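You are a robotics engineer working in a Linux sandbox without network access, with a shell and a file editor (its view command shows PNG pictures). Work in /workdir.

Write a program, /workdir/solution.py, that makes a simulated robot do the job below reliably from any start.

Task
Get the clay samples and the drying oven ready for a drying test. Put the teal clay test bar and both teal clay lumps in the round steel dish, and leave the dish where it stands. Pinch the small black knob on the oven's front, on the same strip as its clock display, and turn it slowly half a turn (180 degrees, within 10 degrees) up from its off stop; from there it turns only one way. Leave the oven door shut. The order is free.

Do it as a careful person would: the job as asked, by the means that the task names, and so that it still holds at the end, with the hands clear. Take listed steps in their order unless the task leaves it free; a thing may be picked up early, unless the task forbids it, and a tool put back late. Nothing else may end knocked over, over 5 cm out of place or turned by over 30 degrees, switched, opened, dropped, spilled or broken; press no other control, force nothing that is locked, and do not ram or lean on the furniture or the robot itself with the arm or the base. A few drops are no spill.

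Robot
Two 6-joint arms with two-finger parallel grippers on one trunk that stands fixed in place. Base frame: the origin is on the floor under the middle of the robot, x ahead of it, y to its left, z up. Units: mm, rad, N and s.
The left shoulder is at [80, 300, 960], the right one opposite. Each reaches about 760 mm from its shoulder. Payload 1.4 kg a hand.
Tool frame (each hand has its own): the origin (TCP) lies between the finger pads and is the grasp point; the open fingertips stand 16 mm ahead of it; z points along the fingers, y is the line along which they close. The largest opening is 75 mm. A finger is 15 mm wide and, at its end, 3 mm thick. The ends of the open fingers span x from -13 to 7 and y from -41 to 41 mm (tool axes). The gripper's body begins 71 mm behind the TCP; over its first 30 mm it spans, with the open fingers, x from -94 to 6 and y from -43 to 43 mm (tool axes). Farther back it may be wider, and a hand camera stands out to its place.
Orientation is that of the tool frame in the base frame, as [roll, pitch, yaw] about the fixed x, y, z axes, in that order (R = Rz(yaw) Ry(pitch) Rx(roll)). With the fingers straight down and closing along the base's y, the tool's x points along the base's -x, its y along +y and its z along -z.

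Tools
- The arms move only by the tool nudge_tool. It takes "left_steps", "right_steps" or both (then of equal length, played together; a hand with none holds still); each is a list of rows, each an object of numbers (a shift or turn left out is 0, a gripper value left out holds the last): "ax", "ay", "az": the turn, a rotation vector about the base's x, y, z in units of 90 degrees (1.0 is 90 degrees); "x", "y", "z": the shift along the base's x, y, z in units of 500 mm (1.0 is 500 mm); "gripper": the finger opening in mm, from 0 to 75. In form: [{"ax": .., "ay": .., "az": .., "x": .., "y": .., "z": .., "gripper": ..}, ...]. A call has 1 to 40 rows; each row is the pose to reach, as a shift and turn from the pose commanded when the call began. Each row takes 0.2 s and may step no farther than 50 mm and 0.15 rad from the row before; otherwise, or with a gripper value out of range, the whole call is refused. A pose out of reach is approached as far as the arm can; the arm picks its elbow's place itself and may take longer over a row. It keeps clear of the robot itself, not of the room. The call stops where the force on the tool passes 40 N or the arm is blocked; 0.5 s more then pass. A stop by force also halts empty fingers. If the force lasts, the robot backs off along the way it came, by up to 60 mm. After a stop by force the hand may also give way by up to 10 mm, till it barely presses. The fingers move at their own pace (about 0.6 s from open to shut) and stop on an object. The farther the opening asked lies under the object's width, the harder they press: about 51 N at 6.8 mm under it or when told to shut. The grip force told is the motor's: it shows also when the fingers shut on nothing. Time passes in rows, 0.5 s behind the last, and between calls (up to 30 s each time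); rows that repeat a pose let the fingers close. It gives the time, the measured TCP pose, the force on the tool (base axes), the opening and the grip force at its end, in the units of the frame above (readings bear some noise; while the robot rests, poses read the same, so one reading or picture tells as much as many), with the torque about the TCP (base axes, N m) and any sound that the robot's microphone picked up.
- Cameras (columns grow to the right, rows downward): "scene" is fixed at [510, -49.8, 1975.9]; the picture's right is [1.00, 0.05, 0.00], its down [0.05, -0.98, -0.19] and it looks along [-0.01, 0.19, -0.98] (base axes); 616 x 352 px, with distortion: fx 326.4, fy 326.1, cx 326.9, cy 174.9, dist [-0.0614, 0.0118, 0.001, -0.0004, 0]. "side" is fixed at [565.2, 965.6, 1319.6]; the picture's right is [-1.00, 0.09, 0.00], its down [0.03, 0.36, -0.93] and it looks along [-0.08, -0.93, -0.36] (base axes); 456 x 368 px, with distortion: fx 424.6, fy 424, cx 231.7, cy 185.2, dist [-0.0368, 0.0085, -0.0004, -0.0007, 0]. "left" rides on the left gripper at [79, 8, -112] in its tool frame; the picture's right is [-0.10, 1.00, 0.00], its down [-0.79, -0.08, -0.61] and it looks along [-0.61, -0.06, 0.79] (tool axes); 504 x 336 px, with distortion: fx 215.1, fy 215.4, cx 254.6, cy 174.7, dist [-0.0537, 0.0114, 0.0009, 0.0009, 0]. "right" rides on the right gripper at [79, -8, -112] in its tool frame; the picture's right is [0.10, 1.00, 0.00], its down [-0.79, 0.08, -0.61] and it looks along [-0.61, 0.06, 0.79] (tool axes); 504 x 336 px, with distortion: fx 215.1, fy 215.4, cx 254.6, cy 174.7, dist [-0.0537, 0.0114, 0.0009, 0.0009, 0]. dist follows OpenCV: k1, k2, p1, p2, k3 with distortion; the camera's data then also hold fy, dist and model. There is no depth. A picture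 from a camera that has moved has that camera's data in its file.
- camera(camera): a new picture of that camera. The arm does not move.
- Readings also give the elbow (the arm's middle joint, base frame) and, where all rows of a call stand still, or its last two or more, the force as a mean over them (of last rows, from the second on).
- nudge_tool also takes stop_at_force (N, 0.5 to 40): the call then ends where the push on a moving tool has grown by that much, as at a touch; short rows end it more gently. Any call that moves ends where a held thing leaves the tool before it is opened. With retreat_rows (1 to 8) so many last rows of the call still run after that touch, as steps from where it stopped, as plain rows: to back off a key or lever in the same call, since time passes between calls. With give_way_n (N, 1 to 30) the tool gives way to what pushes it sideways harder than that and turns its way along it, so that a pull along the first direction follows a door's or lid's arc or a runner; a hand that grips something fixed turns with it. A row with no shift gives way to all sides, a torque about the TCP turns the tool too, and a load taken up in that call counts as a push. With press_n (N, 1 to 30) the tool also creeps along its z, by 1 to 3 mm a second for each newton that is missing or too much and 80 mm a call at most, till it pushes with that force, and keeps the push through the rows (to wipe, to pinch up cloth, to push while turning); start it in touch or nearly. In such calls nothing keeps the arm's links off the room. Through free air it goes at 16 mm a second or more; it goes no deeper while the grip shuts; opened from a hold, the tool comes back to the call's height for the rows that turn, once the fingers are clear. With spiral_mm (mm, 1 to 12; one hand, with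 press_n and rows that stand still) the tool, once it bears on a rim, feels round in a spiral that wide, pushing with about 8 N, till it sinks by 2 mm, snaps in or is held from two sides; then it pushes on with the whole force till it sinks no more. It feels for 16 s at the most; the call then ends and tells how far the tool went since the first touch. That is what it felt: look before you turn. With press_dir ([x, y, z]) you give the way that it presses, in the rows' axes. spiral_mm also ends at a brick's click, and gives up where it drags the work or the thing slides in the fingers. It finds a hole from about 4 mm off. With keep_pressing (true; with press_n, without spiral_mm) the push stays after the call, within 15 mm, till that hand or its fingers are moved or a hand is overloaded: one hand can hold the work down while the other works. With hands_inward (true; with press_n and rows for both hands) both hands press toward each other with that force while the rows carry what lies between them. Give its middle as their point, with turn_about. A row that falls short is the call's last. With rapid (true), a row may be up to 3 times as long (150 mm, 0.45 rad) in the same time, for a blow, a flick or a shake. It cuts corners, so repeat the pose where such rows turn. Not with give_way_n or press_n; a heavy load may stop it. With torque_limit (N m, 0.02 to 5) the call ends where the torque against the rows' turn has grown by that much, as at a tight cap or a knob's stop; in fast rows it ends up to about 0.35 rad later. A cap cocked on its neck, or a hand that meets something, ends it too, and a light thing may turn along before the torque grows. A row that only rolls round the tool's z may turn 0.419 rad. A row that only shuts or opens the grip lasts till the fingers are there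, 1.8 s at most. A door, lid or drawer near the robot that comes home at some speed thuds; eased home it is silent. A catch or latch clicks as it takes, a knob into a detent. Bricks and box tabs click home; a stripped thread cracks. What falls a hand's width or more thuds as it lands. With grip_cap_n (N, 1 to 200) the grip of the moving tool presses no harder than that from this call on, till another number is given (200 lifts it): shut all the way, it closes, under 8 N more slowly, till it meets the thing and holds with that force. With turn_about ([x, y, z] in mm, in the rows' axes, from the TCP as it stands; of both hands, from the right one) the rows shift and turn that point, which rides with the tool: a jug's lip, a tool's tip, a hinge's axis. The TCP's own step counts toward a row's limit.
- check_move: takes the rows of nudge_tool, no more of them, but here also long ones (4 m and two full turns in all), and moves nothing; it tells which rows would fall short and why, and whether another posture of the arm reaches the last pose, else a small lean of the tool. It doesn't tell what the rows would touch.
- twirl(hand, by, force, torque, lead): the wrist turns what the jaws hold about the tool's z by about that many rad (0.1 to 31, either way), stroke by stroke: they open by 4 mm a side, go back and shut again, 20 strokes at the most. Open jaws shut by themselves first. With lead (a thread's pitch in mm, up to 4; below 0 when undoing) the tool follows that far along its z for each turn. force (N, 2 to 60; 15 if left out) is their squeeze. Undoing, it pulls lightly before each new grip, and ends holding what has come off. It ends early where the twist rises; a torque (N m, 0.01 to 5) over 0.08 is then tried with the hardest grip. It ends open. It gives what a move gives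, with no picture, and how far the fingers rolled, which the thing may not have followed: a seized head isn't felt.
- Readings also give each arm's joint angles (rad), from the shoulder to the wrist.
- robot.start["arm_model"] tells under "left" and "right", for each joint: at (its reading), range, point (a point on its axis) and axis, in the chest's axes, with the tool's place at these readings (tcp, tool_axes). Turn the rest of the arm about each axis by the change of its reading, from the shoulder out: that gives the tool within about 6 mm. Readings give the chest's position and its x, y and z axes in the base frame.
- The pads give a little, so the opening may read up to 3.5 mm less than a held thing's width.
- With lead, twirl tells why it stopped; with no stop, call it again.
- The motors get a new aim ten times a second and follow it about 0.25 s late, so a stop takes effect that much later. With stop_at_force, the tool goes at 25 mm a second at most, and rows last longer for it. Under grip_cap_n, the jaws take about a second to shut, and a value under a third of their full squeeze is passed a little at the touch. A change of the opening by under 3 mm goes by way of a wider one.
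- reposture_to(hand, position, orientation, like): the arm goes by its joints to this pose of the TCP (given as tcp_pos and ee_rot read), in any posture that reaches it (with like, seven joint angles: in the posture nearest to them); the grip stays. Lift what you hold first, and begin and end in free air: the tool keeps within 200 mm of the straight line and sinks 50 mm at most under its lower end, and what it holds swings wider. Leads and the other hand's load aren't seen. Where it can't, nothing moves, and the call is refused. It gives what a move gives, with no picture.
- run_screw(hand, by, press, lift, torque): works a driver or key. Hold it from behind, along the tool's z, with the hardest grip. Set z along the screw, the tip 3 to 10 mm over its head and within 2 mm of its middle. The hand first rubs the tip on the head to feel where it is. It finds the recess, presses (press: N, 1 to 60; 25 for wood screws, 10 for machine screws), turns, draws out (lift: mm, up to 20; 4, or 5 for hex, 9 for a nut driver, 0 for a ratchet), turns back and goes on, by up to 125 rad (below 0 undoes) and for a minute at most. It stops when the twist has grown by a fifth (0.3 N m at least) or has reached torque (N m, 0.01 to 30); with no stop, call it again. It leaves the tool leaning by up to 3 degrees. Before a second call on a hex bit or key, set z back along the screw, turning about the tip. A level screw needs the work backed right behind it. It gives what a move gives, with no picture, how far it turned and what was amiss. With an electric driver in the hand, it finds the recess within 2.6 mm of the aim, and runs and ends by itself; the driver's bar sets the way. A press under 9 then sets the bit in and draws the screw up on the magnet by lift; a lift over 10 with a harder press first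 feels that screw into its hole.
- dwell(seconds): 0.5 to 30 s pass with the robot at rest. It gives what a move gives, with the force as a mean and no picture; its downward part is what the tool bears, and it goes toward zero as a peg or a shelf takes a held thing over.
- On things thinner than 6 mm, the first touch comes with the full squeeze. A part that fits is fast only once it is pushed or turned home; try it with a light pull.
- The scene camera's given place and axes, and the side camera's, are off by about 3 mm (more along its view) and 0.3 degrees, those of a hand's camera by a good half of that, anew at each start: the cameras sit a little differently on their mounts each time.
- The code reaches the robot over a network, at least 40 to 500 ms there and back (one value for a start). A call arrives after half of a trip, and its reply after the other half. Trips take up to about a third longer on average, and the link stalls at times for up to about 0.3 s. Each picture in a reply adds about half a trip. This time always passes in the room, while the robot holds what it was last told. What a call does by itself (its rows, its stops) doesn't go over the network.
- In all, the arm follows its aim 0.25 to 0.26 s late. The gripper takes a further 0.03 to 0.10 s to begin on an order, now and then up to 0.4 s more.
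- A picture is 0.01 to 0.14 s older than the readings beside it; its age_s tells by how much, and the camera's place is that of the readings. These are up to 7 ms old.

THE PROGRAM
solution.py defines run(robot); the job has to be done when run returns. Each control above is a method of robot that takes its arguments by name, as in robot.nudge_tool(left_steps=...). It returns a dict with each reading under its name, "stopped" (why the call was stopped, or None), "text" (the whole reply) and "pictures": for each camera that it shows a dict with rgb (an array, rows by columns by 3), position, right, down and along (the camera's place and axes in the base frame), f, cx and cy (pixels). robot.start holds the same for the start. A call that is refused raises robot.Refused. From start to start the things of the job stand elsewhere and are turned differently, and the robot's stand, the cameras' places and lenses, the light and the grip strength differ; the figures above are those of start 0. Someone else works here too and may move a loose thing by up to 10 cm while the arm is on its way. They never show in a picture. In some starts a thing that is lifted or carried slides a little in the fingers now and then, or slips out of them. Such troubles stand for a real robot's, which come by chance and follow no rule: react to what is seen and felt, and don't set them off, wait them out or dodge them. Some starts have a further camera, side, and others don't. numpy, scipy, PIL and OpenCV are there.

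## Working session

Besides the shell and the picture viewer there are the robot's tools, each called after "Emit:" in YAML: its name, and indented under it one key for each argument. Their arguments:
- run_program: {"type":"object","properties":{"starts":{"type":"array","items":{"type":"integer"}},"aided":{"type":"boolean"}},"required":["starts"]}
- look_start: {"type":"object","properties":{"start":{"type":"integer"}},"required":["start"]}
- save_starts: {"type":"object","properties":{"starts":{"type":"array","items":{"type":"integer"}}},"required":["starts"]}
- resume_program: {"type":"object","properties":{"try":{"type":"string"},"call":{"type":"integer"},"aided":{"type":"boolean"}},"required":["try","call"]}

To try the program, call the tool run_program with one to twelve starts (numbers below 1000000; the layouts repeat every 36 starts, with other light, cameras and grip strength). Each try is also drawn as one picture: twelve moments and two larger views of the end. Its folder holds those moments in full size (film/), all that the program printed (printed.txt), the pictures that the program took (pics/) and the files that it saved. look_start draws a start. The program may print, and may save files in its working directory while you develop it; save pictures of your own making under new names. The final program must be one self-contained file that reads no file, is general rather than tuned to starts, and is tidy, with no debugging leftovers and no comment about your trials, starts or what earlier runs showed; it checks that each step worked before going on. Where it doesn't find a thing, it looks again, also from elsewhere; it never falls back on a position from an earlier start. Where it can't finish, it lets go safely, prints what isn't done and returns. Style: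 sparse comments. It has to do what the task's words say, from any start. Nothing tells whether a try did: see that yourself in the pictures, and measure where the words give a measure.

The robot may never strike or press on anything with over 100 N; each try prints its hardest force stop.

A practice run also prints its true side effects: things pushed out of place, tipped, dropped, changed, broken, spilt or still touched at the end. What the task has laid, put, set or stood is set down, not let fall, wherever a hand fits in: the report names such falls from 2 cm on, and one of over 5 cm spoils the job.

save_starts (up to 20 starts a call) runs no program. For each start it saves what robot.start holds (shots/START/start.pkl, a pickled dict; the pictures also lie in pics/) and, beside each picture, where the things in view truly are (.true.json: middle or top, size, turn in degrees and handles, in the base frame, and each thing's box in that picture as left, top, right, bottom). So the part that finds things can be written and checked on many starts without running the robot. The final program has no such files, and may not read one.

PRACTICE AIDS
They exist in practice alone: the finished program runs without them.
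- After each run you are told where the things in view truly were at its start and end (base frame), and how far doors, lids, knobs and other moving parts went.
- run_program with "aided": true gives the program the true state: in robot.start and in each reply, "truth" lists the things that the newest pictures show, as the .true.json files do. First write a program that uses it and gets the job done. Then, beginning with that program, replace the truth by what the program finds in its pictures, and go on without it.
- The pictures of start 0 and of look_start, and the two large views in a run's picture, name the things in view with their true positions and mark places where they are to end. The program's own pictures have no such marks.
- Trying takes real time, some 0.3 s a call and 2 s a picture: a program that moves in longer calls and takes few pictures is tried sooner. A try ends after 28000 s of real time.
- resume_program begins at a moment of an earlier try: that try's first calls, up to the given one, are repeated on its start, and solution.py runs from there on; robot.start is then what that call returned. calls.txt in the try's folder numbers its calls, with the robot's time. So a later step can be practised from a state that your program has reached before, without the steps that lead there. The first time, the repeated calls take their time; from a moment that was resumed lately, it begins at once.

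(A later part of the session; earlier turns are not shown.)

```bash
cd /workdir && cat dev/t_plan.py dev/replay.py; ls runs | tail -30; ls runs/012_start0; sed -n 1,80p runs/012_start0/trace.txt | cut -c1-220
```

```text
from common import *
import time
rng=np.random.default_rng(0)
for s in (list(map(int,sys.argv[1:])) or range(36)):
    d,T=shot(s); W=truth_places(T); oven=W['oven']; dish=W['dish']; t=time.time()
    loose={n:W[n] for n in CLAY}; contents=[]; out=[]
    for it in range(8):
        if not loose: break
        room=Room(oven,[('dish',dish,0)]+[(n,p,0) for n,p in loose.items()]+[(n,p,DISH_FLOOR) for n,p in contents])
        best=None
        for n in loose:
            slots=dish_slots(n,dish,contents,[m for m in loose if m!=n]); r=room.without(n)
            for pl in plan_transfers(r,n,loose[n],slots)[:5]:
                w=30 if n=='bar' else 42
                if pl.spot is None:
                    ds=drop_slack(r,pl.hand,n,pl.hold,slots,w); k=np.argmax(merit(ds)-.3*abs(wrap(slots[0][:,2]-pl.heading))); spot=slots[0][k]; sl=ds[k]
                else: spot=pl.spot; sl=99
                a=pinch_pose(n,pl.hold,loose[n],pl.heading); b=pinch_pose(n,pl.hold,spot,spot[2])
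                if carry_route(r,pl.hand,(a[0]+way_out(a[1]),a[1]),(b[0]+(RISE*Z if pl.spot is None else way_out(b[1])),b[1]),w,load_points(n,pl.hold),rng) is None: out.append('nocarry'); continue
                if route(room,pl.hand,rest_joints(pl.hand,oven),inverse(pl.hand,a[0]+way_out(a[1]),a[1]),pl.hold.opening,rng) is None: out.append('noroute'); continue
                best=pl; break
            if best: break
        if not best: out.append('STUCK '+str(list(loose))); break
        ps=pinch_slack(r,pl.hand,n,pl.hold,loose[n],np.array([pl.heading]),pl.hold.opening)[0]
        out.append('%s%s %s t%d l%d s%d o%d [%.0f %.0f]'%(n[0],'' if pl.spot is None else '>',pl.hand[0],*np.degrees(pl.hold[:2]).round(),*pl.hold[2:],ps,sl))
        if pl.spot is None: contents.append((n,spot)); del loose[n]
        else: loose[n]=spot
    kr=Room(oven,[('dish',dish,0)],FURNITURE[:-1],STRIP); k=plan_strokes(kr)
    print(s,' | '.join(out),'|| K %.0f %s t%.0f b%d s%.0f+%.0f'%(k.slack,k.hand[0],np.degrees(k.tilt),k.back,np.degrees(k.spin),np.degrees(k.size)),'%.0fs'%(time.time()-t),flush=True)
"""Re-run a try's own solution.py on its logged replies, collecting the belief before every observe()."""
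import sys,pickle,os,io,contextlib,copy,numpy as np
def replay(run,quiet=True):
    d=f'/workdir/runs/{run}'
    log=pickle.load(open(d+'/log.pkl','rb'))
    if os.path.exists(d+'/obs.pkl'):
        O=pickle.load(open(d+'/obs.pkl','rb'))
        for e in O:
            if 'pic' not in e: e['pic']=log[e['n']][2]['pictures'][e['name']]
        return O
    class Fake:
        start=log[0][2]; Refused=type('Refused',(Exception,),{}); k=0
        def __getattr__(s,name):
            def call(**kw):
                s.k+=1; assert log[s.k][0]==name,(s.k,name,log[s.k][0]); return log[s.k][2]
            return call
    g={'REPLAY':True}; exec(compile(open(d+'/solution.py').read(),'sol','exec'),g)
    out=[]; f=g['Belief'].observe; fake=Fake()
    def obs(b,v,*a,**k):
        fr=sys._getframe(1); callers=[]
        while fr: callers.append(fr.f_code.co_name); fr=fr.f_back
        e=dict(n=fake.k,name=v.name,x=b.x.copy(),P=b.P.copy(),slot=b.slot,known=set(b.known),knob=b.knob_angle,pic=log[fake.k][2]['pictures'][v.name],joints=v.joints,widths=v.widths,loads=v.loads,truth=copy.deepcopy(g['SPY'].truth),callers=callers)
        e['res']=f(b,v,*a,**k); e['x1']=b.x.copy(); e['P1']=b.P.copy(); out.append(e); return e['res']
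    g['Belief'].observe=obs
    with contextlib.redirect_stdout(io.StringIO()) as s: g['run'](fake)
    if fake.k!=len(log)-1: print('replay ended early',fake.k,len(log),s.getvalue()[-400:])
    pickle.dump(out,open(d+'/obs.pkl','wb')); return out
if __name__=='__main__':
    for r in sys.argv[1:]: print(r,len(replay(r)))
002_start1
004_start0
005_start0
005_start1
005_start10
005_start3
006_start8
009_start11
010_start0
010_start1
010_start3
010_start4
011_start1
011_start4
012_start0
012_start10
012_start12
012_start5
012_start6
012_start7
012_start8
012_start9
013_start0
013_start36
calls.txt
film
film.png
log.pkl
obs.pkl
pics
printed.txt
solution.py
trace.txt
   #1 observe(view:scene) -> {oven:0.78} 
#1 t0 park(left)
      #2 t5 l rows 13 tcp [ 391.4  300.2 1058.6] F [ 3.3 -1.5  4. ] w 74.9 0.1  
#2 t5 park(right)
      #3 t9 r rows 13 tcp [ 393.4 -298.8 1061.2] F [ 3.6 -1.6  3.6] w 74.9 0.0  
#3 t9 survey()
#3 t9 park(left)
#3 t9 park(right)
   #4 find_dish( view:scene) -> [0.75 [627.9  15.8   0. ]] 
   #4 find_clay( view:scene) -> [[True [674.7 250.1   2.5]] [False [564.7 255.5   0. ]] [False [611.7 455.8   0. ]]] 
   #4 observe(view:scene) -> {bar:1.00 dish:0.98 firs:1.00 oven:0.81 seco:1.00} 
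   #4 survey() -> None {bar:[673.9 251.4 140.8] dish:[628.6  16.4   0. ] firs:[565.1 256.3   0. ] oven:[ 720.3 -187.3    0.2] seco:[610.4 458.5   0. ]} in {}
      TRUE bar[668.0, 248.0, 912.0, -40.0, 0] dish[623.0, 13.0, 921.0, -36.0, 0] lump0[560.0, 253.0, 909.0, -79.0, 22] lump1[607.0, 454.0, 910.0, 19.0, 26]
#4 t9 park(right)
#4 t9 calibrate(left)
#4 t9 look_out(left [648.8 232.4   0. ])
      #5 t16 l rows 11 tcp [ 538.6  231.3 1008.5] F [-2.6  1.3 -1. ] w 74.9 0.1  
   #6 observe(view:left) -> {bar:0.91 dish:0.89 firs:1.00 oven:1.00 seco:0.93} off [ 0.   1.4 -2.4  2.4  1.7  0.6] tcp [ 0.7  5.5 -0.2]
   #6 look_out(left [648.8 232.4   0. ]) -> view:left 
#6 t16 look_out(left [649.2 112.4   0. ])
      #7 t19 l rows 6 tcp [ 539.9  107.  1007.9] F [-11.4   6.6  -5.3] w 74.9 0.1  
   #8 observe(view:left) -> {bar:0.93 dish:0.82 firs:0.97 oven:0.98} off [ 0.2  1.4 -2.5  2.5  1.8  1. ] tcp [ 1.   7.6 -0.9]
   #8 look_out(left [649.2 112.4   0. ]) -> view:left 
#8 t19 pick(left T(14.8 bar left t51 l0 s0 o56 h321 None))
      #9 t22 l rows 10 tcp [638.8 272.  975.9] F [-3.7 -0.5 -0.2] w 56.2 0.2  
   #10 observe(view:left) -> {bar:0.85 dish:0.77 firs:0.57 oven:0.82} off [ 0.2  1.4 -2.7  3.   1.7  0.6] tcp [ 0.2  7.4 -3.8]
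      #11 t25 l rows 5 tcp [651.1 262.  954. ] F [0.  0.4 1.5] w 56.2 0.0  
      #12 t26 l rows 2 tcp [656.5 259.2 945.8] F [-0.5  0.9  1. ] w 56.2 0.1  
      #13 t27 l rows 2 tcp [659.7 256.  939.5] F [-0.4  0.5  1.4] w 56.2 0.1  
      #14 t28 l rows 2 tcp [660.7 252.6 929.3] F [-8.9  0.5  0.2] w 56.2 0.0  
      #15 t29 l rows 2 tcp [666.3 249.3 927. ] F [-8.1 -0.1 -1. ] w 56.2 0.0  
      #16 t30 l rows 2 tcp [665.9 248.8 921.8] F [5.2 1.3 2.3] w 56.2 0.0  
   #16 approach([666.7 257.3 918.3] arr 2.00) -> 1.55 err [-0.  -0.7 -1.3] sag [-0.   0.1 -0.4  0.1  0.  -0.2]
      #17 t32 l rows 3 tcp [666.2 249.3 921.6] F [1.6 0.8 2.8] w 29.5 51.5  
      #18 t35 l rows 9 tcp [666.9 252.2 975.4] F [ 5.2 -0.6  1.3] w 29.5 51.0  
         held test bar [ 8.3 -5.8 -4.8] tilt 1
   #18 pick(left T(14.8 bar left t51 l0 s0 o56 h321 None)) -> None {dish:[627.5  16.1  -0. ] firs:[561.6 256.   -0. ] oven:[ 719.3 -187.     0. ] seco:[607.8 459.1   0. ]} in {}
      TRUE bar[669.0, 250.0, 965.0, -39.0, 1] dish[623.0, 13.0, 921.0, -36.0, 0] lump0[560.0, 253.0, 909.0, -79.0, 22] lump1[607.0, 454.0, 910.0, 19.0, 26]
#18 t35 set_down(left T(14.8 bar left t51 l0 s0 o56 h321 None))
      #19 t39 l rows 18 tcp [629.6  23.5 977.3] F [ 2.3 -0.4 -1.8] w 29.5 51.3  
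         held test bar [ 4.9 -2.5 -5.8] tilt 1
   #20 find_dish( view:left) -> [0.22 [624.3  10.4   0. ]] 
   #20 observe(view:left) -> {dish:0.67 oven:0.83} off [ 0.3  1.5 -2.6  2.9  2.3  0.6] tcp [ 3.  10.1 -6.8]
   #20 check_dish(view:left) -> True 
      #21 t42 l rows 4 tcp [629.5  18.6 989.3] F [11.9 -4.1  1. ] w 29.5 51.0  
         held test bar [ 6.1 -5.5 -5.4] tilt 0
      #22 t43 l rows 3 tcp [630.9  21.  981.4] F [-0.8  0.6  0.3] w 29.5 51.1  
         held test bar [ 7.1 -8.1 -4.5] tilt 0
      #23 t44 l rows 3 tcp [629.2  22.1 962.6] F [ 1.5 -0.2  0. ] w 29.5 51.7  
         held test bar [ 7.2 -8.4 -4.6] tilt 2
      #24 t46 l rows 4 tcp [629.8  18.9 968.6] F [-8.9  3.3 -4.2] w 29.5 50.9  
         held test bar [ 6.  -5.7 -5.3] tilt 1
      #25 t47 l rows 4 tcp [629.2  21.7 952.4] F [ 9.7 -4.4  0.2] w 29.5 51.5  
         held test bar [ 6.3 -8.2 -5.6] tilt 2
      #26 t49 l rows 3 tcp [629.1  22.1 950.9] F [ 2.8 -1.3 -3. ] w 29.5 50.9  
         held test bar [ 5.9 -7.3 -6.6] tilt 2
      #27 t50 l rows 2 tcp [628.   22.6 953.8] F [ 0.9  0.2 -3.3] w 29.5 51.0  
         held test bar [ 6.  -7.5 -6.5] tilt 2
      #28 t52 l rows 4 tcp [627.8  21.9 944.9] F [-7.9  2.7 -2.9] w 29.5 50.7  
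         held test bar [ 5.6 -7.7 -5. ] tilt 2
      #29 t53 l rows 3 tcp [631.5  20.5 938.5] F [ 9.8 -4.1  3.2] w 29.5 51.1  
         held test bar [ 5.9 -7.9 -5.7] tilt 1
      #30 t54 l rows 3 tcp [631.9  21.1 939.2] F [ 6.8 -3.  -0.3] w 29.5 51.3  
         held test bar [ 5.8 -7.7 -6.2] tilt 0
      #31 t56 l rows 2 tcp [630.1  21.6 939. ] F [ 7.8 -3.7 -0.4] w 29.5 51.1  
         held test bar [ 5.1 -7.9 -5.6] tilt 1
   #31 approach([632.7  30.9 931.3] arr 2.50) -> 2.09 err [ 1.3 -0.6  1.4] sag [-0.  -0.  -0.3 -0.1  0.  -0.2]
#31 t56 let_go(left [ 0.  0. 43.])
      #32 t57 l rows 3 tcp [629.9  21.  939.5] F [ 7.1 -2.9 -0.8] w 39.6 0.1  
      #33 t60 l rows 8 tcp [632.7  20.5 983.6] F [-10.6   4.   -2.7] w 39.6 0.0  
   #33 set_down(left T(14.8 bar left t51 l0 s0 o56 h321 None)) -> None {dish:[627.6  16.1  -0. ] firs:[561.9 255.7  -0. ] oven:[ 720.1 -187.2   -0. ] seco:[608.2 458.8   0. ]} in {}
      TRUE bar[632.0, 21.0, 926.0, -46.0, 0] dish[623.0, 13.0, 921.0, -36.0, 0] lump0[560.0, 253.0, 909.0, -79.0, 22] lump1[607.0, 454.0, 910.0, 19.0, 26]
#33 t60 survey()
#33 t60 park(left)
      #34 t64 l rows 16 tcp [ 391.4  292.3 1059. ] F [3.3 0.9 3.5] w 39.6 0.0  
#34 t64 park(right)
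   #35 find_dish( view:scene) -> [0.80 [629.1  16.2   0. ]] 
   #35 find_clay( view:scene) -> [[True [643.1  22.2   2.4]] [False [613.1 458.2   0. ]] [False [567.1 258.2   0. ]]] 
   #35 observe(view:scene) -> {dish:1.00 firs:0.93 oven:0.83 seco:1.00} 
   #35 survey() -> None {dish:[629.   17.1   0. ] firs:[612.1 459.6   0. ] oven:[ 720.1 -187.3   -0. ] seco:[566.3 257.5   0. ]} in {bar:[643.1  22.2   2.4]}
```

```bash
cd /workdir && cat runs/012_start0/printed.txt | head -30; cat dev/cam.py; ls shots | wc -l; cat tools_mont.py; grep -n "def load_points" -A8 dev/src_v1/3_planning.py
```

```text
import numpy as np, cv2, pickle, json
def project(c,P):
    P=np.asarray(P,float)-c['position']
    z=P@c['along']; z=np.where(z>1,z,np.nan)
    x=(P@c['right'])/z; y=(P@c['down'])/z
    k1,k2,p1,p2,k3=c['dist']; r2=x*x+y*y
    g=1+r2*(k1+r2*(k2+r2*k3))
    xd=x*g+2*p1*x*y+p2*(r2+2*x*x); yd=y*g+p1*(r2+2*y*y)+2*p2*x*y
    return np.stack([c['f']*xd+c['cx'],c['fy']*yd+c['cy']],-1)
def rays(c,uv):
    K=np.array([[c['f'],0,c['cx']],[0,c['fy'],c['cy']],[0,0,1]])
    n=cv2.undistortPointsIter(np.asarray(uv,float).reshape(-1,1,2),K,np.asarray(c['dist'],float),None,None,(3,30,1e-9)).reshape(-1,2)
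    d=n[:,:1]*c['right']+n[:,1:]*c['down']+c['along']
    return d/np.linalg.norm(d,axis=1)[:,None]
def sample(c,P,img=None):
    uv=np.nan_to_num(project(c,P),nan=-99).astype(np.float32)
    im=(c['rgb'] if img is None else img).astype(np.float32)
    o=cv2.remap(im,uv[...,0],uv[...,1],cv2.INTER_CUBIC,borderMode=cv2.BORDER_CONSTANT,borderValue=(np.nan,)*3)
    return o
def shot(s):
    d=pickle.load(open(f'/workdir/shots/{s}/start.pkl','rb'))
    T={}
    for c in ['scene','side','left','right']:
        try: j=json.load(open(f'/workdir/shots/{s}/pics/000_{c}.true.json'))
        except FileNotFoundError: continue
        for th in j['things']: T[(th['name'],tuple(th['centre']))]=th
    T=list(T.values())
    return d,T
def oven_frame(T):
    k=[t for t in T if 'dial' in t['name']][0]
    a=np.array(k['axis']);a/=np.linalg.norm(a)
    R=np.array([a,np.cross([0,0,1],a),[0,0,1]]).T
    o=np.array(k['pivot']);o[2]=0
    return o,R
80
import cv2, numpy as np, sys, pickle
def mont(ims, cols, w=None):
    h0=max(i.shape[0] for i in ims); w0=max(i.shape[1] for i in ims)
    rows=(len(ims)+cols-1)//cols
    M=np.zeros((rows*h0,cols*w0,3),np.uint8)
    for k,i in enumerate(ims):
        M[k//cols*h0:k//cols*h0+i.shape[0],k%cols*w0:k%cols*w0+i.shape[1]]=i
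    return M
if __name__=='__main__':
    cam=sys.argv[1]; a=int(sys.argv[2]); b=int(sys.argv[3])
    ims=[]
    for s in range(a,b):
        d=pickle.load(open(f'shots/{s}/start.pkl','rb'))
        i=d['pictures'][cam]['rgb'][:,:,::-1].copy()
        cv2.putText(i,str(s),(5,20),0,0.7,(0,0,255),2)
        ims.append(i)
    cv2.imwrite('view/m.png',mont(ims,3))
87:def load_points(name, hold):
88-    """The outline of a held piece in the tool's frame."""
89-    p, R = pinch_pose(name, hold, (0, 0), 0.0)
90-    shape = corners(np.linspace(-50, 50, 5), *BAR[1:]) if name == "bar" else LUMP_SHAPE
91-    return (shape - p) @ R
92-
93-
94-def way_out(R, floor=0.0):
95-    """From a pinch to carrying height: straight up in the dish, else back along the fingers too."""
```

```bash
cd /workdir && grep -h -B3 -A3 "left the tool\|left_the" runs/012_*/trace.txt | cut -c1-200 | head -60; cat dev/ex_grip.py | head -60
```

```text
         held lump [ -6.1  -9.1 -14.6] tilt 60
      #54 t96 l rows 2 tcp [590.9   1.4 975.4] F [ 1.3  1.1 -3.4] w 19.4 51.4  
         held lump [ -6.8  -8.1 -14.1] tilt 60
      #55 t97 l rows 4 tcp [592.    0.9 971.5] F [-2.9  1.8 -1.2] w 0.0 38.9 stopped in row 4 (left hand): the held thing left the tool; the commanded pose is now the measured one 
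Starting over, as the left arm was stopped (stopped in row 4 (left hand): the held thing left the tool; the commanded pose is now the measured one).
#55 t97 recover(left)
      #56 t99 l rows 3 tcp [592.1   0.9 971.5] F [ 3.  -2.1  1.3] w 49.7 0.2  
      #57 t101 l rows 3 tcp [585.9   5.1 983.7] F [ 7.3 -3.   1.2] w 49.7 0.1  
--
      #17 t28 r rows 2 tcp [537.1  51.  924.4] F [6.4 6.9 2.5] w 56.1 0.0  
   #17 approach([533.7  48.7 918.9] arr 2.00) -> 1.30 err [ 1.2 -0.5  0.3] sag [-0.   0.   0.2 -0.3 -0.2  0. ]
      #18 t29 r rows 3 tcp [536.8  50.2 922.2] F [-5.6 -3.8  0.5] w 29.4 55.8  
      #19 t31 r rows 8 tcp [522.1  52.6 986.5] F [-7.8 -9.7 -3.9] w 0.0 40.1 stopped in row 8 (right hand): the held thing left the tool; the commanded pose is now the measured one 
Starting over, as the right arm was stopped (stopped in row 8 (right hand): the held thing left the tool; the commanded pose is now the measured one).
#19 t31 recover(right)
      #20 t34 r rows 3 tcp [522.4  51.7 986.4] F [-0.4 -2.3 -0.3] w 50.4 0.1  
      #21 t35 r rows 2 tcp [521.5  52.1 980.5] F [-7.3 -9.4 -4.2] w 50.4 0.1  
def run(robot):
    import pickle
    truth={}
    class R:
        start=robot.start; cap=200
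        def __getattr__(s,n):
            def call(**k):
                if n=='nudge_tool': k['grip_cap_n']=s.cap
                rd=getattr(robot,n)(**k)
                if rd.get('truth'): truth['all']=rd['truth']
                return rd
            return call
    r=R(); job=Job(r); job.find_workplace(); job.survey(); arm=job.arms['left']; job.use(arm); rng=np.random.default_rng(int(robot.start['left_tcp_pos'][0]*10)); out=[]
    job.park(arm); job.survey()
    def lumps(): return [t for t in truth['all'] if t['name']=='clay lump']
    shift=np.mean([min((job.belief[n][:2]-t['centre'][:2] for n in LUMPS),key=np.linalg.norm) for t in lumps()],0)
    print('shift',shift)
    for which in (0,1):
        home=np.array([(560,290),(590,450)][which],float); first=True
        def me(): return min(lumps(),key=lambda t:np.linalg.norm(np.array(t['centre'][:2])-home))
        for k in range(44):
            cap,press=[(200,0),(200,1),(16,0),(16,1)][k%4]
            t0=me(); spot=np.array(t0['centre'][:2])+shift+rng.normal(size=2)*2
            if np.linalg.norm(spot-home)>70: break
            hold=Hold(rad(rng.uniform(32,48)),0,0,70.); h=rng.uniform(-.45,.3)+.3*which
            p,Rr=pinch_pose('first lump',hold,spot,h)
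            try:
                r.cap=200
                if first: job.belief.known-=set(LUMPS); job.travel(arm,inverse('left',p+way_out(Rr),Rr),70); job.belief.observe(job.view('left')); first=False
                arm.line(p+.55*way_out(Rr),Rr,120,70); arm.approach(p,Rr,2.)
                z0=arm.pose[0][2]-p[2]
                if press:
                    arm.step(p-5*Z,Rr); arm.step(p-5*Z,Rr)
                a=arm.pose[0]; r.cap=cap; arm.grip(0); d=arm.pose[0]-a; w1=arm.width
                e=dict(which=which,cap=cap,press=press,z0=z0,z1=a[2]-p[2],d=d,w1=w1,t0=t0,h=h,tilt=hold.tilt,held=False); out.append(e)
                if w1>10:
                    h2=h+rng.uniform(-.1,.6)-.3; p2,R2=pinch_pose('first lump',hold,home+shift,h2)
                    arm.line(p+30*Z,Rr,90); arm.line(p2+25*Z,R2,150); e.update(held=arm.width>10,w2=arm.width,t1=me())
                    arm.line(p2+(2+max(d[2],0))*Z,R2,80)
            except Trouble as t: print(k,t)
            r.cap=200; arm.grip(60); pp,RR=arm.pose; arm.line(pp+.6*way_out(RR),RR,120)
        pp,RR=arm.pose; arm.line(pp+30*Z-20*X,RR,120)
    pickle.dump(out,open('out.pkl','wb'))
```

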